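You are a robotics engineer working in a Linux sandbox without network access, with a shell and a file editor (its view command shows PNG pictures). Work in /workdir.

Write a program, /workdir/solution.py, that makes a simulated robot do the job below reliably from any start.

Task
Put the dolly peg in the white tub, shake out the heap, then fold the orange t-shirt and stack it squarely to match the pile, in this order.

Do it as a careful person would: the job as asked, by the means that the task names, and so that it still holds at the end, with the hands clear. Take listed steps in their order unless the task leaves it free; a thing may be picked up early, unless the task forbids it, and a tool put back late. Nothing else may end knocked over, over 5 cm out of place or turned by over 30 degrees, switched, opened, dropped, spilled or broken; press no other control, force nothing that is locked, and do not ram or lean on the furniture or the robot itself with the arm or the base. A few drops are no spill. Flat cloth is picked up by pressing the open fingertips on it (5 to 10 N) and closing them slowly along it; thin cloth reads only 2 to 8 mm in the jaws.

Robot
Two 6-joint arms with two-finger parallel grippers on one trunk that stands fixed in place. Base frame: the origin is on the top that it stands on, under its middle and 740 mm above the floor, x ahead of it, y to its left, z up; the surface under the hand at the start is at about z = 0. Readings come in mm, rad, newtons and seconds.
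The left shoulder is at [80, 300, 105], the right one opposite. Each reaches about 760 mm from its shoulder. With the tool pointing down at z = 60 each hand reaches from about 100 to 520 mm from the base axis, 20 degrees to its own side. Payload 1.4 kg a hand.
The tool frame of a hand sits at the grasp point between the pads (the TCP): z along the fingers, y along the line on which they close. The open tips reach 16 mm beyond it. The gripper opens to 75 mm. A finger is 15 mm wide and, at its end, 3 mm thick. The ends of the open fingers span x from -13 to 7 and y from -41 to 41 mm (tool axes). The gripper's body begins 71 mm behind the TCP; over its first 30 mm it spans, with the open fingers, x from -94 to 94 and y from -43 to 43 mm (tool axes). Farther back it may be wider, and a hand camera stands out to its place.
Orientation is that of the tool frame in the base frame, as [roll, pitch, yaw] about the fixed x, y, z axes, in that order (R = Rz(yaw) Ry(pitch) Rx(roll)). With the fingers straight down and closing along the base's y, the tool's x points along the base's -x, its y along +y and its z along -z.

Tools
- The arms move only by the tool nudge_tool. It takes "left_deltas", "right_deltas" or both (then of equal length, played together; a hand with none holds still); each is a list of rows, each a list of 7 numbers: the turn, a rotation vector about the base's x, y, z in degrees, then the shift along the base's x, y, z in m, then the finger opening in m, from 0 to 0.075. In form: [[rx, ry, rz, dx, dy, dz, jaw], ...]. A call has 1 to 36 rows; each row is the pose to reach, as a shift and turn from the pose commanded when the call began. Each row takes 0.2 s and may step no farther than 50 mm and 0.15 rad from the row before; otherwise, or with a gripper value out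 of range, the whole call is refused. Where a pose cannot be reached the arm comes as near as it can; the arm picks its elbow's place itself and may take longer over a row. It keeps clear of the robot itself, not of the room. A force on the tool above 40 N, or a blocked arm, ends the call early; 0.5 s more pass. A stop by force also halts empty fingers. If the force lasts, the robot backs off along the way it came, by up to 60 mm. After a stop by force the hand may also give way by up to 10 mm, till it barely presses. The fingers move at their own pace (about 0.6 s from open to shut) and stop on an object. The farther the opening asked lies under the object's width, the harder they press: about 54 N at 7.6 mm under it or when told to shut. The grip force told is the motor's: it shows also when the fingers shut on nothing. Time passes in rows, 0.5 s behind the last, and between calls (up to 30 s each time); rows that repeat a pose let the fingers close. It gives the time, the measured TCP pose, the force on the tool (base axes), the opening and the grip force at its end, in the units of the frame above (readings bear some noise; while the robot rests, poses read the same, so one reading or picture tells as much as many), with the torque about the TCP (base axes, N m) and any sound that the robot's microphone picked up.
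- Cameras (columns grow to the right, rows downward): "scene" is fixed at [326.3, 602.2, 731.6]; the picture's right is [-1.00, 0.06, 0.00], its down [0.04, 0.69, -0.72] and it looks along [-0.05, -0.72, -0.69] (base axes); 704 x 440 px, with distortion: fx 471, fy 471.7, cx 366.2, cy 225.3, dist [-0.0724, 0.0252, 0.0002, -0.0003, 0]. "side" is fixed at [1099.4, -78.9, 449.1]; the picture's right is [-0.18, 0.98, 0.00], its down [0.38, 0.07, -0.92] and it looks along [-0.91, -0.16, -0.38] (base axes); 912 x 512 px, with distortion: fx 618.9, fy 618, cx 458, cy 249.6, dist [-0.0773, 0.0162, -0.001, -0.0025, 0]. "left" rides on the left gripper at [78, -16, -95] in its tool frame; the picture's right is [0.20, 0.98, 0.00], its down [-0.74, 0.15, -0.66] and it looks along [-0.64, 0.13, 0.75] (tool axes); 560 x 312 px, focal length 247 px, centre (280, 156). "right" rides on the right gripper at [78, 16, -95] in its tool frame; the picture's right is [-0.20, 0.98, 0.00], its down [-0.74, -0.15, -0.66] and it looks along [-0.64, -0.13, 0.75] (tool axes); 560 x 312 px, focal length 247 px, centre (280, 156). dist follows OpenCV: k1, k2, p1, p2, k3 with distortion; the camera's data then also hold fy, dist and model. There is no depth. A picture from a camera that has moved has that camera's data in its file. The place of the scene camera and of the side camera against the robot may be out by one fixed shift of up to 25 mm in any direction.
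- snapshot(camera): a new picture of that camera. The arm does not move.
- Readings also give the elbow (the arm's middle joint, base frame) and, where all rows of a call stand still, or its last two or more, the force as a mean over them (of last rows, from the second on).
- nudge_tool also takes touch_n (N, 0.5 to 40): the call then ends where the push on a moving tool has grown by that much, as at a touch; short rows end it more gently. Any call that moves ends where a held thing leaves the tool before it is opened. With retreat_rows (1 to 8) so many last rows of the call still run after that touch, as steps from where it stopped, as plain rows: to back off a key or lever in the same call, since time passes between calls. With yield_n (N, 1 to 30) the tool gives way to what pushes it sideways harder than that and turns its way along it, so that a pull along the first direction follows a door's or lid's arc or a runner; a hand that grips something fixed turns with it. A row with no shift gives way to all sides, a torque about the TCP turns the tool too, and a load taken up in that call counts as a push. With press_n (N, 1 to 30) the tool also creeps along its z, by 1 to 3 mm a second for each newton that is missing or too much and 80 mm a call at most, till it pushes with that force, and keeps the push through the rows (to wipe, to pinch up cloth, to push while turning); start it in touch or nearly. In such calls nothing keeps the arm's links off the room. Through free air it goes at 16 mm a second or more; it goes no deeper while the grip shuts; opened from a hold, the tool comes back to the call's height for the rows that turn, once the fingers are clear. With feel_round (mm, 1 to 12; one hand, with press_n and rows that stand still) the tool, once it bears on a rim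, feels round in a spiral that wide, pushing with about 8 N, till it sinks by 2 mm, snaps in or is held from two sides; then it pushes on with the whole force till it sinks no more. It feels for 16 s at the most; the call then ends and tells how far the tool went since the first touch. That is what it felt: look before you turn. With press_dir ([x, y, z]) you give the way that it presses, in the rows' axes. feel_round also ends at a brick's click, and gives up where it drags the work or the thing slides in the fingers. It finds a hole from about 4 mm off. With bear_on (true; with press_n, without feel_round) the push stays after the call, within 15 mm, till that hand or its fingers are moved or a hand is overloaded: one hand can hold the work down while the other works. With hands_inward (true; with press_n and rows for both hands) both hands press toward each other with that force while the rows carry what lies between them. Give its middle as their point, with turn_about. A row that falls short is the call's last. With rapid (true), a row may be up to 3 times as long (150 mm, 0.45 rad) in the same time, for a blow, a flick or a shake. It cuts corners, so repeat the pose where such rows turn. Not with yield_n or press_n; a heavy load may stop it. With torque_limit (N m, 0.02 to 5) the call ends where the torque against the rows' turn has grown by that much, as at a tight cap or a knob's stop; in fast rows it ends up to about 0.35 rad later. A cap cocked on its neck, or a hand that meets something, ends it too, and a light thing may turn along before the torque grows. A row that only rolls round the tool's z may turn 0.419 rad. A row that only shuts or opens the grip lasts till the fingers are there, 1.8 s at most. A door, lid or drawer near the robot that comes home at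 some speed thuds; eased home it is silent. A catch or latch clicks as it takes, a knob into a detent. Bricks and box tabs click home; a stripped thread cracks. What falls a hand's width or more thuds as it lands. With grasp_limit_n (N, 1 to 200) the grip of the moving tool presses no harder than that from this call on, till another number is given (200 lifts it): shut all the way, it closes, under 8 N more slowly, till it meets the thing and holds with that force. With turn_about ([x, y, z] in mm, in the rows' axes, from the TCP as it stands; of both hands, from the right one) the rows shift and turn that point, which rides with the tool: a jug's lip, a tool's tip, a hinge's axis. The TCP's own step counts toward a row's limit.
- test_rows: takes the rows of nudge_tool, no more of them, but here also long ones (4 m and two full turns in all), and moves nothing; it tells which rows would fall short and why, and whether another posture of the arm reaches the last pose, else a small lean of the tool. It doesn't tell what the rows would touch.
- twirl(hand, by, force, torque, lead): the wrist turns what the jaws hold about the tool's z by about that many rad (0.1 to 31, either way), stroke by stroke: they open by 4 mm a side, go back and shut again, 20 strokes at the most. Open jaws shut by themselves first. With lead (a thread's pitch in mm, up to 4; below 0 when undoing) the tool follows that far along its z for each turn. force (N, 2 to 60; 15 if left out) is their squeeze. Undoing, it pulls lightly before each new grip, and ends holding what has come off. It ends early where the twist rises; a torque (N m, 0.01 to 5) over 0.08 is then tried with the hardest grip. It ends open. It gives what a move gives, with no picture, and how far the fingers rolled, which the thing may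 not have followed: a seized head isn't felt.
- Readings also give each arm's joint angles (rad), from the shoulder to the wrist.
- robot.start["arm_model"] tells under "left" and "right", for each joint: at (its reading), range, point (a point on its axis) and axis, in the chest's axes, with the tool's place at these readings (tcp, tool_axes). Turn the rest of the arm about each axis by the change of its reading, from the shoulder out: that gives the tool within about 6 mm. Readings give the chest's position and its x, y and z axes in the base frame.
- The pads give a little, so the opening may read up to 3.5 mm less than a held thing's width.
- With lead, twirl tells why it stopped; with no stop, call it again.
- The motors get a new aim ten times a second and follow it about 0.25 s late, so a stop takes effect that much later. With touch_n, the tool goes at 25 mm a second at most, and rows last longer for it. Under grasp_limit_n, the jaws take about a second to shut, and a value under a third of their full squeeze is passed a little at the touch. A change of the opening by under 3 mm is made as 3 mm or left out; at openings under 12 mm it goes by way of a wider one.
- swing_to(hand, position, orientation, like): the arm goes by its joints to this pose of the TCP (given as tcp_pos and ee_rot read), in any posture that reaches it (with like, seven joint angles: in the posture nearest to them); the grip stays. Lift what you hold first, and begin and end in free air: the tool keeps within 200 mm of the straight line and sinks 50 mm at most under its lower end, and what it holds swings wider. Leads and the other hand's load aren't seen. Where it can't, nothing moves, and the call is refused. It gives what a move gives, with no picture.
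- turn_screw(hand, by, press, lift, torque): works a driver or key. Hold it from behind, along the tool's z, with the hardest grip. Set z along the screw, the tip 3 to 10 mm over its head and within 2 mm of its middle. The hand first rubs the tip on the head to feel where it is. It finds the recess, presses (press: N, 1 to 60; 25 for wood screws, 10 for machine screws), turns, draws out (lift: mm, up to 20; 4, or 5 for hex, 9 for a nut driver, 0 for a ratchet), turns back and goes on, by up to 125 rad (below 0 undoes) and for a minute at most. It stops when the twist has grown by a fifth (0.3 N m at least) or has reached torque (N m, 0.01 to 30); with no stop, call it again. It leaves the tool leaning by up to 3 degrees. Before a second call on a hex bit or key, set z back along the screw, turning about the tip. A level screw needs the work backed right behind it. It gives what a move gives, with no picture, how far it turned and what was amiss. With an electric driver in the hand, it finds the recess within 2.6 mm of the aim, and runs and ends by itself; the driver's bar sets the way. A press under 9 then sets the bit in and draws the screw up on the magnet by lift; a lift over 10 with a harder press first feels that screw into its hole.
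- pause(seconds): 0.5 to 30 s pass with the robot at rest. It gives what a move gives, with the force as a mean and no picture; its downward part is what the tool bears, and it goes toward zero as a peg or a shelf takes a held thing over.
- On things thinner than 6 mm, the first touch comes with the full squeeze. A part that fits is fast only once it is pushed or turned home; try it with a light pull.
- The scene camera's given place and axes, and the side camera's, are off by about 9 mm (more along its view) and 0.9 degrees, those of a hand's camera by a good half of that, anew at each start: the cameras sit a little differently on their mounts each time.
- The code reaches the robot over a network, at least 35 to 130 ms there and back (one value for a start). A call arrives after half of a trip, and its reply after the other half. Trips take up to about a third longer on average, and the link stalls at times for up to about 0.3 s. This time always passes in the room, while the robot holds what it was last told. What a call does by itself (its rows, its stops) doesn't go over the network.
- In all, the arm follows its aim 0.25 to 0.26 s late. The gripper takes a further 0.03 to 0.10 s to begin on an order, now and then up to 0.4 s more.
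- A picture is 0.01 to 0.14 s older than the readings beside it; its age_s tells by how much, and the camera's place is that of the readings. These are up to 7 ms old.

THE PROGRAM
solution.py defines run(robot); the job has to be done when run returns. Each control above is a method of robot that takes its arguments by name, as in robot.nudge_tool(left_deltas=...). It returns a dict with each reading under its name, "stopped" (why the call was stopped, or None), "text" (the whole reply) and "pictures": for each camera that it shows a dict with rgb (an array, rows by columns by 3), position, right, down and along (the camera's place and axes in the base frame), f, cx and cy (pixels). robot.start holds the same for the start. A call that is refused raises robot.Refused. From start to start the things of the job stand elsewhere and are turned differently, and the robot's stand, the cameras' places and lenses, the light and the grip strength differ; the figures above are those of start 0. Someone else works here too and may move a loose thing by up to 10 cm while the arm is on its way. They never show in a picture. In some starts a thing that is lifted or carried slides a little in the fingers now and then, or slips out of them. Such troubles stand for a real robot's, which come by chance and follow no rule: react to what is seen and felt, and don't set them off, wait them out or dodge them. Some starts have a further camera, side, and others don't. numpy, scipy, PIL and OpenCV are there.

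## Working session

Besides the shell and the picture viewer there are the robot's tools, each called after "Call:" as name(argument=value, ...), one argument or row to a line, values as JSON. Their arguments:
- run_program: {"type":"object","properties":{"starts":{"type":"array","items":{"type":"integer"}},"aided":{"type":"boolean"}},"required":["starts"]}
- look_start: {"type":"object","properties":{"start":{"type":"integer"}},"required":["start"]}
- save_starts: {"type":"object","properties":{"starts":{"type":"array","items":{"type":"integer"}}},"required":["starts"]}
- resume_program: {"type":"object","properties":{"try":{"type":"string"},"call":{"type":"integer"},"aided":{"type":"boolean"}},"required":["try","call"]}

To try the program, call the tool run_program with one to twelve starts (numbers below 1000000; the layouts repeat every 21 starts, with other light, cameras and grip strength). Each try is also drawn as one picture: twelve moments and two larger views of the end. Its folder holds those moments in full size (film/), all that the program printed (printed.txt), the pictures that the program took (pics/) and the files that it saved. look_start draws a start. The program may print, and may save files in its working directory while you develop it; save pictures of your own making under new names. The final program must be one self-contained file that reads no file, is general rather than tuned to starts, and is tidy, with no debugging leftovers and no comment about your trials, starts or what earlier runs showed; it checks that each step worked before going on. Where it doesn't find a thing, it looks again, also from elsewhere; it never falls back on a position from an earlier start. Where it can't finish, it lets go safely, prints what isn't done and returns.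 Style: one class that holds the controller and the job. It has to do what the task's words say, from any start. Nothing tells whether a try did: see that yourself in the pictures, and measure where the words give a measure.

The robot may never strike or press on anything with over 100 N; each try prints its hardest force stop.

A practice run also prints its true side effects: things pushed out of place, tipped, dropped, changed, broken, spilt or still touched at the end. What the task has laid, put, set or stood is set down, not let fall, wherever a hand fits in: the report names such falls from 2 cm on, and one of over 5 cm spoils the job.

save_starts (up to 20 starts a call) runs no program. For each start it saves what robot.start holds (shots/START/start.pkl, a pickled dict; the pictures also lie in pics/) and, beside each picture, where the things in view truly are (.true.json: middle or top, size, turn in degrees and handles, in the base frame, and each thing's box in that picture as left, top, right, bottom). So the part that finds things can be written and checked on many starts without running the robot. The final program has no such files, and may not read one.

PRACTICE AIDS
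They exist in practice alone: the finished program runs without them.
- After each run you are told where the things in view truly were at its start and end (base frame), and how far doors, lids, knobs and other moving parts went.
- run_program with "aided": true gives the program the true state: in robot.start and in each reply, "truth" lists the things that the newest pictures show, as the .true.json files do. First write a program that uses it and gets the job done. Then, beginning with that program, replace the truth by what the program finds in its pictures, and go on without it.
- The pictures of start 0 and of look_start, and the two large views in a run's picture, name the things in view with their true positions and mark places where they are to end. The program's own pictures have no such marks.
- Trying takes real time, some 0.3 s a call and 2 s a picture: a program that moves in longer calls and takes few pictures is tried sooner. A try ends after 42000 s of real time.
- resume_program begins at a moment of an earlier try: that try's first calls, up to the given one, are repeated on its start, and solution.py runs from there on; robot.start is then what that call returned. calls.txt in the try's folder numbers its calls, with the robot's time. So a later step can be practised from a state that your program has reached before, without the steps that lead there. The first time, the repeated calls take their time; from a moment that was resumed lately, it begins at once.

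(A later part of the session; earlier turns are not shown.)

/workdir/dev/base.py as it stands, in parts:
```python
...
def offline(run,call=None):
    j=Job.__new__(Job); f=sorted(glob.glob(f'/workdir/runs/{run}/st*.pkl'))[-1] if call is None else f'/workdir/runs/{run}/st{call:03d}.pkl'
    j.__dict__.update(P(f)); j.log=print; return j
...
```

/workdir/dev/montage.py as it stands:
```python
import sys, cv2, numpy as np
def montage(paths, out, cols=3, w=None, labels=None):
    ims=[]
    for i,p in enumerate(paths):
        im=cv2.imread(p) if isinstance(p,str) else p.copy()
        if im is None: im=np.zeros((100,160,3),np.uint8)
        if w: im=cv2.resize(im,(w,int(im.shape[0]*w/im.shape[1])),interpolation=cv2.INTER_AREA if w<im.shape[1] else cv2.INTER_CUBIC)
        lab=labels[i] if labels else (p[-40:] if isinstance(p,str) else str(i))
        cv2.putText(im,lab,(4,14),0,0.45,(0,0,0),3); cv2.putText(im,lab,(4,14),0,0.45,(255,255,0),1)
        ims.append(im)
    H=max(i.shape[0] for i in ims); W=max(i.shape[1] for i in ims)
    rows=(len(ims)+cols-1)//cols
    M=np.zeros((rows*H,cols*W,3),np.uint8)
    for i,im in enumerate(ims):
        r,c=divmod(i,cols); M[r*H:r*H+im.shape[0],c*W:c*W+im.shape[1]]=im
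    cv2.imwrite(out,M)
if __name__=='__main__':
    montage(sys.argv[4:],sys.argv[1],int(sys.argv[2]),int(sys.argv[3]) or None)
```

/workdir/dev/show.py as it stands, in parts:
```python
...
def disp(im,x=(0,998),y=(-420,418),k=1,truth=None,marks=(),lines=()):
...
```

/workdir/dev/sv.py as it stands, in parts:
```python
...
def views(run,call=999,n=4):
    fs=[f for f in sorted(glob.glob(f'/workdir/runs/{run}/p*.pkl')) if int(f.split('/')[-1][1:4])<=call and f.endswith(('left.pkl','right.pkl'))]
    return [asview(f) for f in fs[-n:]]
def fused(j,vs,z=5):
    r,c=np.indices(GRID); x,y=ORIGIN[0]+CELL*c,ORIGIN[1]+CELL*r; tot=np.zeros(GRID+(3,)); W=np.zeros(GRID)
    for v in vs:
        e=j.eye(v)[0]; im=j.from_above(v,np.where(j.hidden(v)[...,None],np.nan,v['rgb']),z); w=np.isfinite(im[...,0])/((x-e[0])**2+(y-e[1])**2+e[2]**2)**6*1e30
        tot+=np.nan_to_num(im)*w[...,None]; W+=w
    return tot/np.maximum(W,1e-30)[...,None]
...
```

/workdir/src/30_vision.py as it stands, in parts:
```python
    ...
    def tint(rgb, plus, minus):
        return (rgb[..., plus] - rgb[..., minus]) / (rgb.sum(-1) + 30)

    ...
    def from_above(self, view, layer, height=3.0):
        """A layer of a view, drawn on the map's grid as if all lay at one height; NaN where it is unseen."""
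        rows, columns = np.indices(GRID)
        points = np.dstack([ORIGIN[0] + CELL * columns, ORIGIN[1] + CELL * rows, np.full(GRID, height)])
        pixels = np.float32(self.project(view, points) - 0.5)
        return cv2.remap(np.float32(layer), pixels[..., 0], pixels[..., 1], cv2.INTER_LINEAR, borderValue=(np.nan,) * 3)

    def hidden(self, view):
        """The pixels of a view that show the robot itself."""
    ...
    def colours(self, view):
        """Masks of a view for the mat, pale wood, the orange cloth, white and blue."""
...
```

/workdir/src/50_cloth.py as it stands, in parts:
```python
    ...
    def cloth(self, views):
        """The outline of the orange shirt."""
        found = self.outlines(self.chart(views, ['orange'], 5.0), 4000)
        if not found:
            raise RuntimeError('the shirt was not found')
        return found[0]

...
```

```bash
cd /workdir; cat src/70_fold* src/80_pile*; cat dev/base.py
```

```text
    # ---- Folding ----

    def measure(self, outline):
        """The frame of a shirt that lies with its neck far: the hem's middle, the axes (left, ahead), the outline in them."""
        points, turn = outline.astype(float), 0.0
        for _ in range(3):
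            axes = np.array([self.unit(turn + PI / 2), self.unit(turn)])
            u, v = axes @ points.T
            collar = np.mean([points[(v + 0.15 * side * u).argmax()] for side in (1, -1)], 0)
            band = (v > v.min() + 60) & (v < v.min() + 160)
            middle = (u[band].min() + u[band].max()) / 2
            sides = [np.median(u[band & side]) for side in (u > middle, u < middle)]
            turn = self.heading(collar - np.array([np.mean(sides), v.min() + 110]) @ axes)
        hem = np.median(v[(v < v.min() + 60) & (abs(u - middle) < 70)])
        return {'origin': np.array([np.mean(sides), hem]) @ axes, 'axes': axes, 'u': u - np.mean(sides), 'v': v - hem,
                'width': sides[0] - sides[1], 'length': collar @ axes[1] - hem}

    @staticmethod
    def edge(shirt, side, v):
        """How far to a side the outline lies at a distance from the hem."""
        return (side * shirt['u'][abs(shirt['v'] - v) < 4]).max()

    def turn_over(self, ends, swing, height=0.7):
        """Carries the held edge in an arc to its ends, tipping the tools back toward the fold by an angle."""
        starts, waypoints, axes = {h: self.fingertips(h)[:2] for h in ends}, [], []
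        for part in np.linspace(0, 1, 7)[2:]:
            waypoints.append({})
            axes.append({})
            for hand, end in ends.items():
                way = end - starts[hand]
                z = height * np.linalg.norm(way) / 2 * np.sin(PI * part) + 14 * part
                waypoints[-1][hand] = np.append(starts[hand] + way * (1 - np.cos(PI * part)) / 2, z)
                axes[-1][hand] = self.leaning(self.aim(hand)[1], -swing * part * way / np.linalg.norm(way))
        self.carry(self.course(waypoints, axes), step=30, hold=1)
        self.set_jaws(dict.fromkeys(ends, 25.0))
        away = {h: np.append(ends[h] - starts[h], 0) / np.linalg.norm(ends[h] - starts[h]) for h in ends}
        first = self.shifted({h: 25 * away[h] + 8 * UP for h in ends})
        second = self.shifted({h: 35 * away[h] + 70 * UP for h in ends})
        self.move({h: [first[h], second[h]] for h in ends})

    def fold_in(self, shirt, hand, u, v, line, slant=0.0):
        """Folds the point of the outline at u, v over the back, across a line that far from the middle."""
        out, ahead = shirt['axes'] * [[SIDE[hand]], [1]]
        spot = self.spot(hand, shirt['origin'] + u * out + v * ahead, out + slant * ahead, -22 * out - 30 * slant * ahead, out)
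        self.pinch({hand: spot}, 30.0)
        held = spot['tip'] + spot['offset'] - 15 * out
        self.turn_over({hand: held - (2 * ((held - shirt['origin']) @ out - line) - self.LOSS) * out}, self.SWING)

    def fold_sides(self, shirt):
        for hand, other in (HANDS[::-1], HANDS):
            self.move({other: PARK}, step=90)
            u, v = SIDE[hand] * shirt['u'], shirt['v']
            sleeve = np.where(v > 250, u + 0.5 * v, 0).argmax()
            self.fold_in(shirt, hand, u[sleeve], v[sleeve], 92, 0.5)
            self.fold_in(shirt, hand, self.edge(shirt, SIDE[hand], 60), 60, 92)

    def fold_hem(self, shirt, length):
        """Folds the hem's end up over the back, leaving a length to the collar."""
        (left, ahead), spots, ends = shirt['axes'], {}, {}
        for hand in HANDS:
            out = SIDE[hand] * left
            corner = (SIDE[hand] * shirt['u'] - shirt['v']).argmax()
            tip = shirt['origin'] + shirt['u'][corner] * left + shirt['v'][corner] * ahead
            grasp = shirt['origin'] + (self.edge(shirt, SIDE[hand], 45) - 20) * out + 32 * ahead
            spots[hand] = self.spot(hand, tip, out - ahead, grasp - tip, ahead, -0.35 * out)
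        self.pinch(spots, 40.0)
        for hand, spot in spots.items():
            held = spot['tip'] + spot['offset'] + 20 * ahead
            ends[hand] = held + (2 * (shirt['length'] - length - (held - shirt['origin']) @ ahead) - 10) * ahead
        self.turn_over(ends, 0.0)

    # ---- The pile ----

    def find_pile(self, views, collar=None):
        """The pile, with the heading of its collar: near a given one, else away from the star on its top."""
        for outline in self.outlines(self.chart(views, ['blue'], PILE - 8), 15000):
            pile = self.box(outline)
            if 205 < pile['length'] < 265 and 165 < pile['width'] < 225:
                inside = cv2.fillConvexPoly(np.zeros(GRID, np.uint8), np.int32((cv2.convexHull(outline) - ORIGIN) / CELL), 1)
                star = np.argwhere((self.chart(views, ['white'], PILE) > 0.5) & (cv2.erode(inside, np.ones((15, 15))) > 0))
                if collar is None and len(star) > 50:
                    collar = self.heading(pile['centre'] - ORIGIN - CELL * star.mean(0)[::-1])
                if collar is not None:
                    pile['along'] = collar + self.wrap(2 * (pile['along'] - collar)) / 2
                    return {**pile, 'height': PILE}
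        return None

    def astray(self, thing, centre, along):
        """Roughly how far the edges of a thing lie from those at a pose."""
        return np.hypot(np.linalg.norm(thing['centre'] - centre), 120 * self.wrap(thing['along'] - along))

    def plan_stroke(self, pile, centre, along):
        """Start and end of the first of a few straight drags with the right hand that take the pile to a pose.

        Points in the plane are complex numbers here. The pile trails the fingertip like a trailer.
        """
        rng, half = np.random.default_rng(0), np.array([pile['length'], pile['width']]) / 2
        ring = np.exp(2j * PI * np.arange(24) / 24)
        ring = half[0] * np.clip(1.42 * ring.real, -1, 1) + 1j * half[1] * np.clip(1.42 * ring.imag, -1, 1)
        far = self.astray(pile, centre, along)
        weights = (0.15, 0.2, 0.25, 1.0) if far > 150 else (0.6, 1.0)

        def rate(plans):
            middle, turn, cost, strokes = complex(*pile['centre']), np.full(len(plans), pile['along']), 0, []
            for stroke, weight in zip(plans.transpose(1, 2, 0), weights):
                grip = stroke[0] * (half[0] - 42) + 1j * stroke[1] * (half[1] - 36)
                step = min(22, 5 + far / 4) * (stroke[2] + 1j * stroke[3])
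                strokes.append(middle + grip * np.exp(1j * turn) + np.outer([0, 5], step))
                reach = abs(strokes[-1] - complex(BASE_X, -BASE_Y)).max(0)
                cost += 5 * np.maximum(reach - REACH, 0) + np.maximum(reach - REACH + 50, 0) * (0.2 + abs(step) / 60)
                cost += 0.1 * abs(step) + 3 * abs(stroke[:2]).max(0) ** 4
                for _ in range(5):
                    arm = grip * np.exp(1j * turn)
                    swing = (arm.conj() * step).imag / (GYRATION ** 2 + abs(arm) ** 2)
                    middle, turn = middle + step - 1j * swing * arm, turn + swing
                    rim = middle[:, None] + np.exp(1j * turn)[:, None] * ring
                    cost += 3 * np.maximum(28 - self.headroom(np.stack([rim.real, rim.imag, 0 * rim.real], -1), 0), 0)
                cost += weight * np.hypot(abs(middle - complex(*centre)), 120 * self.wrap(turn - along))
            return cost, strokes[0]

        best = rng.uniform(-1, 1, (400, len(weights), 4))
        for spread in 0.5 * 0.9 ** np.arange(30):
            plans = np.r_[best, best[rng.integers(len(best), size=400)] + rng.normal(0, spread, (400, *best[0].shape))].clip(-1, 1)
            cost, ends = rate(plans)
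            best = plans[np.argsort(cost)[:20]]
        return [np.array([p.real, p.imag]) for p in ends[:, cost.argmin()]]

    def load(self, hand, q, force):
        """How far the joints' command must lie beyond a posture for the tool to push with a force."""
        point, axes = self.forward(hand, q + np.r_[np.zeros((1, 6)), 1e-3 * np.eye(6)])
        tips = point + TIP * axes[..., 2]
        return (tips[1:] - tips[0]) / 1e-3 @ force / STIFFNESS

    def drag(self, start, end, height):
        """Presses the right hand's shut fingertips on top of the pile and draws it along; they hold only if steep."""
        def posture(point, z):
            outward = self.heading(point - [BASE_X, -BASE_Y])
            return self.posture('right', np.append(point, z), self.euler('ZYZ', outward, PI / 2 + 1.1, 1.9), ahead=TIP)

        self.move({'right': [posture(start, height + z) for z in (100, 40)]}, {'right': 0.0}, step=90, hold=1)
        self.touch_down({'right': posture(start, height + 16)}, 22.0)
        point, axes = self.forward('right', self.joints('right'))
        height = point[2] + TIP * axes[2, 2] - 1
        pull = np.append(PULL * (end - start) / np.linalg.norm(end - start), -PRESS)
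        way = [posture(p, height) for p in np.linspace(start, end, 2 + int(np.linalg.norm(end - start) / 50))]
        pressed = [way[0] + self.load('right', way[0], -PRESS * UP)] + [q + self.load('right', q, pull) for q in way]
        self.move({'right': pressed}, step=14, hold=1)
        self.move({'right': [way[-1], posture(end, height + 40), posture(end, height + 100)]}, step=45)

    def look_at_pile(self, pile):
        return self.search('pile', lambda views: self.find_pile(views, pile['along']), pile['centre'])

    def move_pile(self, pile, centre, along, within):
        """Brings the pile to a pose, stroke by stroke; gives it as it is seen there."""
        self.move({'left': PARK}, step=90)
        for _ in range(12):
            if self.astray(pile, centre, along) < within:
                break
            self.drag(*self.plan_stroke(pile, centre, along), pile['height'])
            pile = self.look_at_pile(pile)
        return pile
"""development wrapper: builds Job from src/, logs, stores state for resuming"""
import sys,glob,os,time,pickle,copy
sys.path.insert(0,'/workdir/dev')
SRC=''.join(open(f).read() for f in sorted(glob.glob('/workdir/src/*.py')))
exec(compile(SRC,'job','exec'))
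np.set_printoptions(precision=2,suppress=True,linewidth=200)
def I(v): return '('+','.join(str(int(round(float(a)))) for a in v)+')'
def V(*a): return np.array(a,float)
def startno(): return int(os.getcwd().split('start')[-1].split('_')[0])
def P(f): return pickle.load(open(f,'rb'))
class Tap:
    """counts and logs the robot's calls"""
    def __init__(s,robot,job): s.r=robot; s.job=job; s.start=robot.start; s.Refused=robot.Refused
    def __getattr__(s,name):
        def call(**kw):
            j=s.job; r=getattr(s.r,name)(**kw); j.n+=1; j.truth=r.get('truth') or j.truth
            if name!='nudge_tool': j.store()
            if name=='snapshot':
                c=kw['camera']; pic=dict(r['pictures'][c]); cv2.imwrite(f'p{j.n:03d}_{c}.png',pic['rgb'][...,::-1])
                pic.update(balance=j.balance.get(c),arms=[j.balls(h,j.joints(h)) for h in HANDS],cam=c,truth=r.get('truth'),error=copy.deepcopy(j.error),reading={h:j.reading(h) for h in HANDS},jaw={h:j.width(h) for h in HANDS}); pickle.dump(pic,open(f'p{j.n:03d}_{c}.pkl','wb'))
            elif name!='nudge_tool': j.log(f'[{j.n}] {name}',r['text'][:200].replace('\n',' '))
            return r
        return call
class Dev(Job):
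    SKIP=('robot','state','out','t0','hist','truth')
    def __init__(s,robot,resume=None):
        s.n=0; s.truth=robot.start.get('truth'); s.t0=time.time(); s.out=open('log.txt','w',buffering=1); s.hist={}; s.fresh=False
        Job.__init__(s,Tap(robot,s))
        if resume:
            s.__dict__.update(P(f'/workdir/runs/{resume[0]}/st{resume[1]:03d}.pkl'))
            s.n=resume[1]
    def store(s):
        d={k:v for k,v in s.__dict__.items() if k not in s.SKIP and k!='SKIP'}; pickle.dump(d,open(f'st{s.n:03d}.pkl','wb'))
    def log(s,*a): print(*a,file=s.out)
    def send(s,commands,jaws,**o):
        try: Job.send(s,commands,jaws,**o)
        finally: s.note(commands); s.store()
    def note(s,commands):
        r=s.state; f=sys._getframe(2); names=[]
        while f and len(names)<2:
            if f.f_code.co_name not in('move','<dictcomp>','run','g','carry'): names.append(f.f_code.co_name)
            if f.f_code.co_name=='run': break
            f=f.f_back
        txt=f"[{s.n}] {'<'.join(names)} t={r['time_s']:.0f}/{time.time()-s.t0:.0f} {r['stopped'] or ''}"
        for h in commands: txt+=f" |{h[0]} {I(s.place(h))} e{I(s.place(h)-s.aim(h)[0])} F{I(r[h+'_contact_force'])} w={r[h+'_grip_width']}"
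        s.log(txt)
        for l in r['text'].split('\n'):
            if not l.startswith(('left_','right_','time_s','chest','left joints','right joints')): s.log('     >',l)
        with open('dyn.pkl','ab') as o: pickle.dump((s.n,{h:(s.command[h],s.reading(h),r[h+'_contact_force'],r[h+'_wrist_torque'],s.lead[h]) for h in commands}),o)
    def refind(s,h,spot):
        t=spot['tip'].copy()
        try: Job.refind(s,h,spot)
        finally: s.log('    refind',h,I(t),I(spot['tip']-t))
    def watch(s,*names):
        for name in names:
            def g(*a,name=name,f=getattr(s,name),**k):
                try: return f(*a,**k)
                finally: s.log('    after',name); s.snap('scene'); s.shirt()
            setattr(s,name,g); s.SKIP=s.SKIP+(name,)
    def snap(s,*cams):
        for c in cams:
            try: s.robot.snapshot(camera=c)
            except s.robot.Refused: pass
    def shirt(s):
        for t in (s.truth or []):
            if t['name'].startswith('orange'): s.log('    own',*map(I,t['own_corners']),'neck',I(t['neck']),'open',t['lies_open'],'top',t['top_z'],'box',*map(I,t['corners'])); return t
def offline(run,call=None):
    j=Job.__new__(Job); f=sorted(glob.glob(f'/workdir/runs/{run}/st*.pkl'))[-1] if call is None else f'/workdir/runs/{run}/st{call:03d}.pkl'
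    j.__dict__.update(P(f)); j.log=print; return j
def asview(f):
    p=P(f); h=p['cam']; return {'hand':h,'rgb':cv2.GaussianBlur(p['rgb'].astype(np.float32),(0,0),0.7)*np.float32(p.get('balance',1)),'reading':p['reading'][h],'shut':p['jaw'][h]<1,'truth':p['truth'],'arms':p.get('arms',[])}
def variant():
    """takes the next entry of /workdir/queue.txt"""
    import fcntl
    with open('/workdir/queue.txt','r+') as f:
        fcntl.flock(f,fcntl.LOCK_EX); l=f.read().strip().split('\n'); f.seek(0); f.truncate(); f.write('\n'.join(l[1:])+'\n')
    print(l[0]); return eval('dict('+l[0]+')')
```

```bash
cd /workdir; cat runs/024_start1/solution.py | head -70; echo ------; cat runs/026_start7/solution.py | head -80; sed -n '/^\[12[0-9]\]/,$p' runs/026_start7/log.txt | cut -c1-200 | head -70; cat dev/sv.py; cat dev/dry.py; cat dev/mock.py; cat dev/last.sh
```

```text
import sys; sys.path.insert(0,'/workdir/dev')
from base import *
def run(robot):
    j=Dev(robot,('020_start1',211))
    try:
        ahead=j.unit(0.15); left=j.unit(0.15+PI/2); spots={}
        for h,tip in zip(HANDS,(V(337,198),V(372,-20))):
            out=SIDE[h]*left
            spots[h]=j.spot(h,tip,out-ahead,15*ahead-22*out,ahead,-0.5*out)
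        j.pinch(spots,46.0); j.snap('side')
        span=np.linalg.norm(j.fingertips('left')-j.fingertips('right'))+5
        A=lambda l:{h:j.leaning(j.tool(SIDE[h]*PI/2,0.55),(l,0)) for h in HANDS}
        j.carry(j.course([j.pair(400,80,100,span),j.pair(440,80,190,span),j.pair(440,80,270,span)],A(0)),hold=1); j.snap('side')
        j.carry(j.course([j.pair(250,60,270,span)],A(0)),hold=2); j.snap('side')
        j.carry(j.course([j.pair(290,60,205,span),j.pair(380,60,110,span)],A(0)),step=30); j.snap('side')
        j.carry(j.course([j.pair(450,60,45,span),j.pair(480,60,22,span)],[A(-0.2),A(-0.4)]),step=25,hold=1); j.snap('side')
        j.log(j.aim('left')[1][:,2],j.aim('right')[1][:,2])
        j.set_jaws(dict.fromkeys(HANDS,35.))
        a=j.shifted({h:V(20,8*SIDE[h],15) for h in HANDS}); b=j.shifted({h:V(30,25*SIDE[h],70) for h in HANDS}); j.move({h:[a[h],b[h]] for h in HANDS})
        j.survey(); j.snap('side'); j.shirt()
    except RuntimeError as e: print(e); j.snap('scene','side')
    j.store()
------
import sys; sys.path.insert(0,'/workdir/dev')
from base import *
def run(robot):
    j=Dev(robot); j.watch('hang')
    j.calibrate(); j.put_peg_in_tub(); shaken=0
    for attempt in range(4):
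        try:
            vs=j.survey(); o=j.cloth(vs); hem=j.find_hem(o); up=j.face_up(vs,o); j.log('LOOK hem',hem and [I(p) for p in hem],'up',up)
            if hem is None: j.take_heap(o,shaken%2); j.shake_out(); shaken+=1
            else: j.spread(hem,up); break
        except Mishap as e: j.log('MISHAP',e); print(j.n,e); j.put_down()
    j.survey()
[120] pinch<take_crosswise t=172/1027  |r (434,193,69) e(1,-1,2) F(-1,-1,1) w=75.0
    refind right (452,220) (13,6)
[122] pinch<take_crosswise t=173/1043  |r (445,200,53) e(1,0,6) F(-6,-7,-1) w=36.1
[123] touch_down<pinch t=175/1057  |r (450,206,19) e(5,6,15) F(4,6,5) w=36.4
[124] press<pinch t=176/1066  |r (454,213,17) e(9,13,34) F(2,2,7) w=36.4
[125] pinch<take_crosswise t=179/1090  |r (452,216,17) e(8,16,34) F(-2,-2,3) w=2.5
[126] pinch<take_crosswise t=180/1102  |r (445,202,37) e(1,2,0) F(-1,0,-2) w=2.5
[127] hang<spread t=184/1141  |l (319,174,459) e(1,-14,-3) F(-2,-5,-6) w=2.8 |r (315,-77,473) e(-7,5,11) F(0,3,-2) w=2.2
[128] shake<hang t=187/1160  |l (319,175,456) e(1,-14,-6) F(-2,-2,-5) w=2.8 |r (321,-73,461) e(0,9,-1) F(-1,2,-6) w=2.2
    after hang
    own (316,-53,467) (332,159,447) (308,174,114) (402,-45,135) neck (386,62,53) open 0.18 top 467.0 box (312,-89,462) (390,-102,96) (380,207,96) (303,178,128)
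[130] spread t=194/1211  |l (182,171,29) e(9,-14,6) F(2,-2,3) w=2.8 |r (177,-62,27) e(5,13,4) F(2,4,1) w=2.2
[131] release<spread t=210/1314  |l (178,179,24) e(5,-6,1) F(2,0,3) w=44.8 |r (176,-68,24) e(3,7,1) F(2,2,0) w=45.4
[132] release<spread t=211/1320  |l (177,182,80) e(4,-4,2) F(0,1,-3) w=44.8 |r (177,-70,82) e(4,5,3) F(0,0,-2) w=45.4
[133] rise<survey t=212/1322  |l (179,181,171) e(5,-4,1) F(0,1,-1) w=44.8 |r (176,-68,174) e(3,7,4) F(1,-1,-1) w=45.4
[134] survey t=216/1324  |l (339,247,360) e(4,1,0) F(-1,-2,-2) w=0.0 |r (333,-115,335) e(-1,0,-3) F(-2,2,-2) w=0.0
[137] survey t=218/1327  |l (384,230,307) e(-1,0,-3) F(-2,0,-4) w=0.0 |r (340,-212,308) e(1,1,2) F(1,1,-2) w=0.0
"""sv.py run:call ... : fused survey (4 views ending at or before call) with outline"""
import sys; sys.path.insert(0,'/workdir/dev')
from show import *
def views(run,call=999,n=4):
    fs=[f for f in sorted(glob.glob(f'/workdir/runs/{run}/p*.pkl')) if int(f.split('/')[-1][1:4])<=call and f.endswith(('left.pkl','right.pkl'))]
    return [asview(f) for f in fs[-n:]]
def fused(j,vs,z=5):
    r,c=np.indices(GRID); x,y=ORIGIN[0]+CELL*c,ORIGIN[1]+CELL*r; tot=np.zeros(GRID+(3,)); W=np.zeros(GRID)
    for v in vs:
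        e=j.eye(v)[0]; im=j.from_above(v,np.where(j.hidden(v)[...,None],np.nan,v['rgb']),z); w=np.isfinite(im[...,0])/((x-e[0])**2+(y-e[1])**2+e[2]**2)**6*1e30
        tot+=np.nan_to_num(im)*w[...,None]; W+=w
    return tot/np.maximum(W,1e-30)[...,None]
if __name__=='__main__':
    ims=[]; k=float(os.environ.get('S',1)); X=eval(os.environ.get('X','(60,720)')); Y=eval(os.environ.get('Y','(-340,400)'))
    for a in sys.argv[1:]:
        run,call,n=(a.split(':')+['',''])[:3]; j=offline(run); vs=views(run,int(call or 999),int(n or 4))
        try: o=j.cloth(vs); hem=j.find_hem(o) or []
        except RuntimeError: o=np.zeros((1,2)); hem=[]
        ims.append(disp(fused(j,vs),X,Y,k,vs[-1]['truth'],hem,[o] if os.environ.get('O') else []))
    montage(ims,'/workdir/view/a.png',min(len(ims),max(1,1650//ims[0].shape[1])),None,sys.argv[1:])
"""dry.py start run call: mock with refind switched off; reports arm gaps"""
import sys; sys.path.insert(0,'/workdir/dev')
from mock import *
import base
base.Dev.refind=lambda s,h,p:None
base.Dev.stretch=lambda s:(lambda d:290 if d<255 else 490)(s.place('left')[1]-s.place('right')[1])
note=base.Dev.note
import numpy as np
def pathgap(s,c):
    n=len(next(iter(c.values()))); return min(s.gap(*[s.balls(h,np.array(c[h][i])+s.error[h][:6] if h in c else s.goal[h]) for h in HANDS]) for i in range(n)), min(s.headroom(s.balls(h,np.array(c[h])+s.error[h][:6])[:,1:13],RADII[1:13]).min() for h in c), min((lambda b:s.gap(b[:,:13],b[:,-3:],PADDED,RADII[-3:]).min())(s.balls(h,np.array(c[h])+s.error[h][:6])) for h in c)
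def n2(s,c):
    note(s,c); s.log('      gap',I(pathgap(s,c)),*[I(100*s.aim(h)[1][:,2])+I(100*s.aim(h)[1][:,0]) for h in c])
base.Dev.note=n2
k=sys.argv[1]; d=f'/tmp/mock_start{k}'; os.makedirs(d,exist_ok=True); os.chdir(d)
m=Mock(int(k)%21,(sys.argv[2],int(sys.argv[3])) if len(sys.argv)>3 else None); runpy.run_path('/workdir/solution.py')['run'](m)
import re; print(re.sub(r' e\([^)]*\) F\([^)]*\)| w=[\d.]+| t=\S+','',open('log.txt').read().replace('\n      gap',' gap')))
"""kinematic stand-in for the robot: checks row limits and reach"""
import sys,os,pickle,runpy,json,glob
sys.path.insert(0,'/workdir/dev')
from base import *
class Refused(Exception): pass
class Mock:
    Refused=Refused
    def __init__(s,k,state=None):
        s.start=P(f'/workdir/shots/{k}/start.pkl'); s.t=0; s.state=state
        s.truth=json.load(open(f'/workdir/shots/{k}/pics/000_scene.true.json'))['things']; s.start['truth']=s.truth
        s.q={h:np.delete(np.array(s.start[h+'_joint angles']),2) for h in HANDS}; s.jaw={h:75. for h in HANDS}
        if state:
            d=P(f'/workdir/runs/{state[0]}/st{state[1]:03d}.pkl'); s.q,s.jaw=dict(d['command']),dict(d['jaw']); s.start.update(s.reply())
    def reply(s):
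        r={'stopped':None,'text':'left_','time_s':round(s.t,1),'truth':s.truth}
        for h in HANDS: r.update({h+'_contact_force':[0,0,0],h+'_wrist_torque':[0,0,0],h+'_grip_width':max(s.jaw[h],4),h+'_joint angles':list(np.insert(s.q[h],2,0))})
        return r
    def nudge_tool(s,left_deltas=None,right_deltas=None,rapid=False,**kw):
        k=3 if rapid else 1
        for h,rows in (('left',left_deltas),('right',right_deltas)):
            if rows is None: continue
            assert 1<=len(rows)<=36; a=p0,R0=Job.forward(h,s.q[h])
            for i,w in enumerate(rows):
                b=(p0+1000*np.array(w[3:6]),Rotation.from_rotvec(w[:3],degrees=True).as_matrix()@R0)
                assert np.linalg.norm(a[0]-b[0])<=50*k and Rotation.from_matrix(a[1]@b[1].T).magnitude()<=0.15*k and 0<=w[6]<=0.075,(h,i,w)
                q,m=Job.inverse(h,*b); assert m>-0.16,(h,i,b[0],q); a=b; assert 'rapid' not in kw
                low=min((b[0][2]+b[1][2]@BODY.T).min(),b[0][2]+20)
                if low<3: print('low',h,I(b[0]),round(low),file=sys.stderr)
            s.q[h]=q; s.jaw[h]=1000*rows[-1][6]; n=len(rows)
        s.t+=0.2*n+0.5
        return s.reply()
    def pause(s,seconds): s.t+=seconds; return s.reply()
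    def snapshot(s,camera):
        pic=s.start['pictures'].get(camera,s.start['pictures']['left'])
        if s.state and camera in HANDS:
            f=[f for f in sorted(glob.glob(f'/workdir/runs/{s.state[0]}/p*_{camera}.pkl')) if abs(P(f)['reading'][camera]-s.q[camera]).max()<0.08 and int(f.split('/')[-1][1:4])<=s.state[1]]
            if f: pic=P(f[-1])
        return {'pictures':{camera:pic},'truth':s.truth,'stopped':None,'text':''}
if __name__=='__main__':
    state=(sys.argv[2],int(sys.argv[3])) if len(sys.argv)>3 else None
    for k in sys.argv[1].split(','):
        d=f'/tmp/mock_start{k}'; os.makedirs(d,exist_ok=True); os.chdir(d)
        m=Mock(int(k)%21,state); runpy.run_path('/workdir/solution.py')['run'](m); print('mock ok',k,round(m.t),'s',file=sys.stderr)
#!/bin/bash
# last.sh [first call]: logs of the newest batch
cd /workdir; date +%T; n=$(ls runs | tail -1 | cut -c1-3)
for r in runs/${RUN:-$n}_*${K}; do echo "== $r"; awk -v a=${1:-0} '/^\[[0-9]+\]/{n=substr($1,2)+0} n>=a' $r/log.txt | grep -E -e "${G:-.}" | cut -c1-${W:-170}; tail -n 6 $r/printed.txt | cut -c1-200; done
```

```bash
cd /workdir; ls runs | awk -F_ '{print $1}' | uniq -c | tr '\n' ' '; S=1 O=1 python3 dev/sv.py 026_start7:139 015_start1:150 020_start1:211; cat dev/show.py | head -40
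```

```text
      1 003       1 004       4 005       4 006       1 007       1 008       1 009       4 010       4 011       2 012       5 013       6 014       6 015       1 016       1 017       1 018       1 019       1 020       1 021       1 022       6 023       1 024       8 025       8 026       8 027      12 028       8 029       6 030       6 031 """show.py z x0,x1 y0,y1 scale files... : rectified views (x up, y left) with truth"""
import sys; sys.path.insert(0,'/workdir/dev')
from base import *
from montage import montage
def disp(im,x=(0,998),y=(-420,418),k=1,truth=None,marks=(),lines=()):
    im=np.nan_to_num(im); im=np.uint8(np.clip(im if im.ndim==3 else np.dstack([im*255]*3),0,255))
    im=im[int((y[0]+420)/2):int((y[1]+420)/2)+1,int(x[0]/2):int(x[1]/2)+1].transpose(1,0,2)[::-1,::-1,::-1]
    im=cv2.resize(im,None,fx=k,fy=k,interpolation=cv2.INTER_CUBIC).copy()
    px=lambda p:(int(((y[1]-p[1])/2+.5)*k),int(((x[1]-p[0])/2+.5)*k))
    for X in range(0,1000,100):
        cv2.putText(im,str(X),(1,px((X,0))[1]+4),0,0.33,(255,255,0),1)
        for Y in range(-400,401,100): cv2.drawMarker(im,px((X,Y)),(255,255,255),0,4,1)
    for Y in range(-400,401,100): cv2.putText(im,str(Y),(px((0,Y))[0]-10,im.shape[0]-3),0,0.33,(255,255,0),1)
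    for t in truth or []:
        if 'own_corners' in t:
            for c in t['own_corners']+[t['neck']]: cv2.circle(im,px(c),3,(255,0,255),1)
        elif 'centre' in t and t['centre'][2]>-10:
            R=Job.euler('ZYX',np.radians(t['yaw']),0,0)[:2,:2]; c=np.array([[1,1],[1,-1],[-1,-1],[-1,1]])*np.array(t['size'][:2])/2@R.T+t['centre'][:2]
            cv2.polylines(im,[np.array([px(p) for p in c])],True,(0,0,255),1)
    for m in marks: cv2.drawMarker(im,px(m),(255,0,0),1,9,2)
    for l in lines: cv2.polylines(im,[np.array([px(p) for p in l])],True,(255,0,0),1)
    return im
def draw(f,z,x,y,k):
    j=offline(f.split('/')[-2]); v=asview(f)
    return disp(j.from_above(v,v['rgb'],z),x,y,k,v['truth'])
if __name__=='__main__':
    a=sys.argv; ims=[draw(f,float(a[1]),eval(a[2]),eval(a[3]),float(a[4])) for f in a[5:]]
    montage(ims,'/workdir/view/a.png',min(len(ims),max(1,1650//ims[0].shape[1])),None,[f[-24:-4] for f in a[5:]])
```

View /workdir/view/a.png

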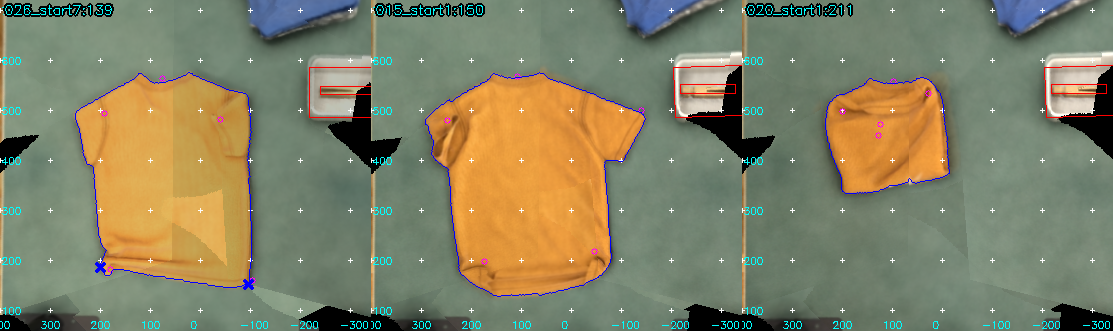

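```bash
cd /workdir; nproc; for r in runs/025_* runs/026_* runs/027_*; do n=$(grep -E '^\[[0-9]+\] (release<spread|survey)' $r/log.txt | awk '{n=substr($1,2)+0; if($2 ~ /^release/) f=1; else if(f==1){f=2} else if(f==2){printf "%d ", n+2; f=0}}'); for k in $n; do echo -n "${r#runs/}:$k "; done; done | tee /tmp/spreads.txt; S=0.72 X='(90,680)' Y='(-260,390)' python3 dev/sv.py $(cat /tmp/spreads.txt)
```

```text
2
025_start12:152 025_start2:154 025_start5:196 025_start7:222 026_start0:143 026_start1:180 026_start11:139 026_start17:142 026_start7:139 
```

View /workdir/view/a.png

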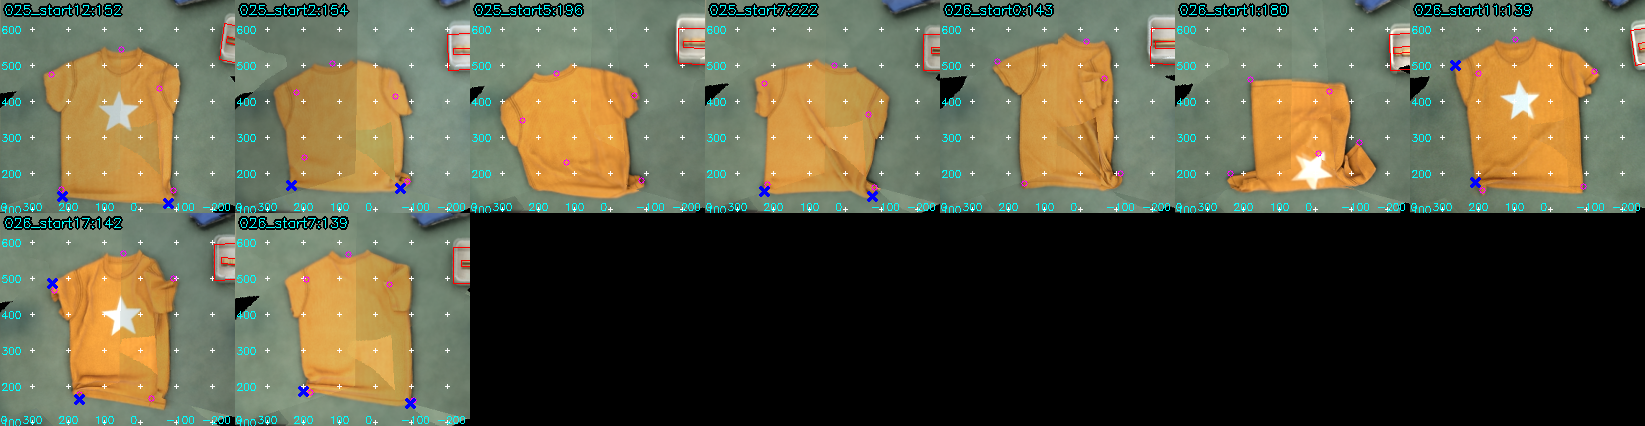

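```bash
cd /workdir; cat runs/020_start1/solution.py; grep -E '^\[[0-9]+\] (survey|turn_over|pinch)' runs/020_start1/log.txt | cut -c1-120 | tail -32; ls runs/020_start1/*.png | xargs -n1 basename | tr '\n' ' '; cat dev/montage.py
```

```text
import sys; sys.path.insert(0,'/workdir/dev')
from base import *
def run(robot):
    j=Dev(robot,('015_start1',150)); j.LOSS=8; j.SWING=0.7
    def look(s=None):
        o=j.cloth(j.survey())
        if s is None: s=j.measure(o)
        else: s['u'],s['v']=s['axes']@(o-s['origin']).T
        j.log('shirt',j.n,I(s['origin']),s['axes'][1],s['width'],s['length'],[(v,I([j.edge(s,k,v) for k in (1,-1)])) for v in (60,150,250,350) if (abs(s['v']-v)<4).any()]); return s
    try:
        s=look()
        for hand,other in (HANDS[::-1],HANDS):
            j.move({other:PARK},step=90)
            u,v=SIDE[hand]*s['u'],s['v']; k=np.where(v>250,u+0.5*v,0).argmax()
            j.fold_in(s,hand,u[k],v[k],92,0.5); s=look(s)
        j.fold_hem(s,226); j.survey(); j.snap('side')
    except RuntimeError as e: print(e); j.snap('scene','side')
    j.store()
[151] survey<look t=173/1  |l (333,246,363) e(-2,0,2) F(1,0,3) w=0.0 |r (335,-117,331) e(1,-2,-7) F(0,0,0) w=0.0
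[154] survey<look t=176/4  |l (384,230,306) e(-1,0,-5) F(-3,-1,-4) w=0.0 |r (340,-212,307) e(1,1,1) F(0,1,-2) w=0.0
[158] pinch<fold_in t=180/9  |r (466,-123,69) e(-6,3,-2) F(-1,0,0) w=75.0
[160] pinch<fold_in t=182/10  |r (467,-128,51) e(-5,0,0) F(-5,-2,0) w=30.1
[163] pinch<fold_in t=186/45  |r (471,-126,20) e(-1,2,13) F(5,3,11) w=1.8
[164] pinch<fold_in t=187/56  |r (476,-124,48) e(4,4,7) F(-5,-2,1) w=1.8
[165] turn_over<fold_in t=191/89  |r (437,124,32) e(1,4,6) F(-3,-7,-1) w=1.5
[167] turn_over<fold_in t=194/108  |r (437,161,90) e(5,6,-7) F(2,2,-2) w=24.6
[169] survey<look t=198/112  |l (339,247,357) e(4,1,-4) F(-1,1,2) w=0.0 |r (334,-116,333) e(0,-1,-5) F(3,0,3) w=0.0
[172] survey<look t=200/115  |l (384,230,306) e(-1,1,-4) F(-2,-1,-3) w=0.0 |r (340,-212,307) e(1,1,1) F(0,1,-2) w=0.0
[176] pinch<fold_in t=205/120  |l (468,266,69) e(-1,0,-2) F(-5,0,-1) w=75.0
[178] pinch<fold_in t=206/126  |l (461,260,42) e(-2,-1,-9) F(5,0,0) w=29.9
[181] pinch<fold_in t=216/241  |l (462,255,16) e(-1,-6,11) F(5,1,10) w=4.6
[182] pinch<fold_in t=217/253  |l (461,257,45) e(-2,-4,4) F(-3,0,-3) w=2.6
[183] turn_over<fold_in t=220/277  |l (467,139,29) e(-4,-2,2) F(-5,4,-1) w=2.6
[185] turn_over<fold_in t=222/295  |l (471,110,97) e(-4,4,0) F(1,-1,0) w=24.6
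[187] survey<look t=226/299  |l (332,244,363) e(-3,-2,3) F(1,0,3) w=0.0 |r (339,-115,335) e(5,0,-3) F(1,-1,2) w=0.0
[190] survey<look t=228/301  |l (385,231,306) e(0,1,-5) F(-3,0,-4) w=0.0 |r (340,-214,307) e(1,-1,1) F(1,1,-2) w=0.0
[193] pinch<fold_hem t=232/305  |l (157,181,72) e(3,-1,2) F(2,0,2) w=75.0 |r (174,-22,66) e(-1,0,-4) F(0,0,1) w=74.8
[196] pinch<fold_hem t=234/310  |l (157,179,49) e(2,1,-1) F(1,1,1) w=39.6 |r (177,-22,48) e(-1,0,-2) F(-2,0,2) w=40.3
[199] pinch<fold_hem t=248/437  |l (161,176,18) e(6,-3,8) F(0,1,3) w=2.0 |r (181,-18,26) e(4,4,13) F(-2,-1,3) w=7.9
[200] pinch<fold_hem t=249/445  |l (159,178,42) e(4,-1,2) F(1,1,-1) w=2.0 |r (180,-19,39) e(3,2,-1) F(-1,1,-2) w=7.7
[201] turn_over<fold_hem t=254/493  |l (493,212,29) e(1,-1,0) F(-4,0,0) w=2.0 |r (505,14,40) e(-4,1,12) F(-8,-4,0) w=7.7
[203] turn_over<fold_hem t=258/531  |l (525,218,93) e(-2,1,-6) F(1,-1,-1) w=25.1 |r (552,21,99) e(7,5,1) F(1,2,-1) w=24.
[205] survey t=263/535  |l (333,245,362) e(-1,-1,2) F(1,0,3) w=0.0 |r (331,-115,335) e(-3,1,-3) F(2,-1,2) w=0.0
[208] survey t=265/537  |l (384,231,306) e(-1,1,-5) F(-3,0,-3) w=0.0 |r (341,-214,309) e(2,0,3) F(3,1,0) w=0.0
film.png p152_left.png p153_right.png p155_left.png p156_right.png p159_right.png p170_left.png p171_right.png p173_left.png p174_right.png p177_left.png p188_left.png p189_right.png p191_left.png p192_right.png p194_left.png p195_right.png p206_left.png p207_right.png p209_left.png p210_right.png p211_side.png import sys, cv2, numpy as np
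def montage(paths, out, cols=3, w=None, labels=None):
    ims=[]
    for i,p in enumerate(paths):
        im=cv2.imread(p) if isinstance(p,str) else p.copy()
        if im is None: im=np.zeros((100,160,3),np.uint8)
        if w: im=cv2.resize(im,(w,int(im.shape[0]*w/im.shape[1])),interpolation=cv2.INTER_AREA if w<im.shape[1] else cv2.INTER_CUBIC)
        lab=labels[i] if labels else (p[-40:] if isinstance(p,str) else str(i))
        cv2.putText(im,lab,(4,14),0,0.45,(0,0,0),3); cv2.putText(im,lab,(4,14),0,0.45,(255,255,0),1)
        ims.append(im)
    H=max(i.shape[0] for i in ims); W=max(i.shape[1] for i in ims)
    rows=(len(ims)+cols-1)//cols
    M=np.zeros((rows*H,cols*W,3),np.uint8)
    for i,im in enumerate(ims):
        r,c=divmod(i,cols); M[r*H:r*H+im.shape[0],c*W:c*W+im.shape[1]]=im
    cv2.imwrite(out,M)
if __name__=='__main__':
    montage(sys.argv[4:],sys.argv[1],int(sys.argv[2]),int(sys.argv[3]) or None)
```

```bash
cd /workdir; grep -E '^shirt' runs/020_start1/log.txt; S=1.3 X='(90,640)' Y='(-200,340)' python3 dev/sv.py 020_start1:156 020_start1:174 020_start1:192 020_start1:210
```

```text
shirt 156 (133,66) [0.99 0.1 ] 307.402025902588 442.9953908697036 [(60, '(153,153)'), (150, '(156,157)'), (250, '(155,199)'), (350, '(184,227)')]
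shirt 174 (133,66) [0.99 0.1 ] 307.402025902588 442.9953908697036 [(60, '(152,123)'), (150, '(155,115)'), (250, '(153,97)'), (350, '(185,99)')]
shirt 192 (133,66) [0.99 0.1 ] 307.402025902588 442.9953908697036 [(60, '(127,105)'), (150, '(125,116)'), (250, '(117,94)'), (350, '(119,97)')]
```

View /workdir/view/a.png

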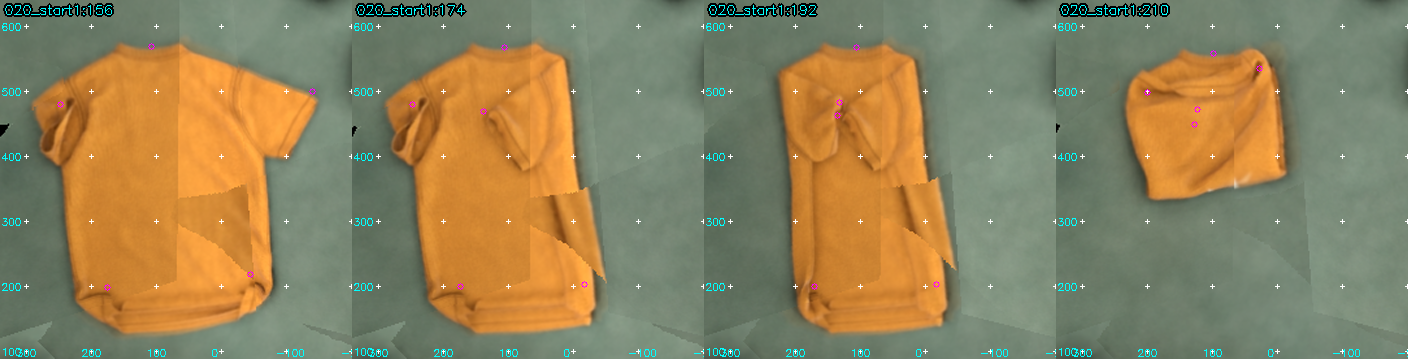

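```bash
cd /workdir; cat dev/ed.py; cat > /tmp/star.py <<'E'
import sys; sys.path.insert(0,'/workdir/dev')
from sv import *
import re
ims=[];labs=[]
for r in sorted(glob.glob('/workdir/runs/02[567]_*')):
    run=r.split('/')[-1]; L=open(r+'/log.txt').read().split('\n'); j=offline(run); n=0; first=True
    for l in L:
        m=re.match(r'\[(\d+)\] survey',l)
        if m: n=int(m[1])+2
        if l.startswith('LOOK') and 'hem None' not in l:
            vs=views(run,n); o=j.cloth(vs)
            inside=cv2.distanceTransform(cv2.fillPoly(np.zeros(GRID,np.uint8),[np.int32((o-ORIGIN)/CELL)],1),cv2.DIST_L2,3)*CELL>25
            a=[]
            for v in vs:
                rgb=v['rgb']; c=j.colours(v); light=rgb.sum(2)/np.median(rgb[c['mat']].sum(1))
                pale=np.where(j.hidden(v),np.nan,(j.tint(rgb,0,2)<0.13)&(light>1.15))
                a.append(int((inside&(j.from_above(v,pale,5.)>0.5)).sum()*4))
            ims.append(disp(fused(j,vs),(100,700),(-300,380),0.58)); labs.append(f'{run[1:3]}.{run[9:]}:{n} '+','.join(str(x//10) for x in a))
montage(ims,'/workdir/view/a.png',8,None,labs)
E
python3 /tmp/star.py
```

```text
def sub(f,a,b):
    f=f if f.startswith(('/','dev','sol')) else '/workdir/src/'+[g for g in sorted(__import__('os').listdir('/workdir/src')) if g.startswith(f)][0]
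    s=open(f).read(); assert s.count(a)==1,(f,s.count(a),a); open(f,'w').write(s.replace(a,b))
def method(f,name,text):
    """replaces (or appends) a method"""
    import re,os
    f='/workdir/src/'+[g for g in sorted(os.listdir('/workdir/src')) if g.startswith(f)][0]
    s=open(f).read(); m=re.search(r'(    @staticmethod\n)?    def '+name+r'\(.*?(?=\n    (def |@|# -)|\Z)',s,re.S)
    text=text.strip('\n')+'\n' if text else ''
    s=s[:m.start()]+text+s[m.end()+(0 if text else 1):] if m else s+'\n'+text
    open(f,'w').write(s)
```

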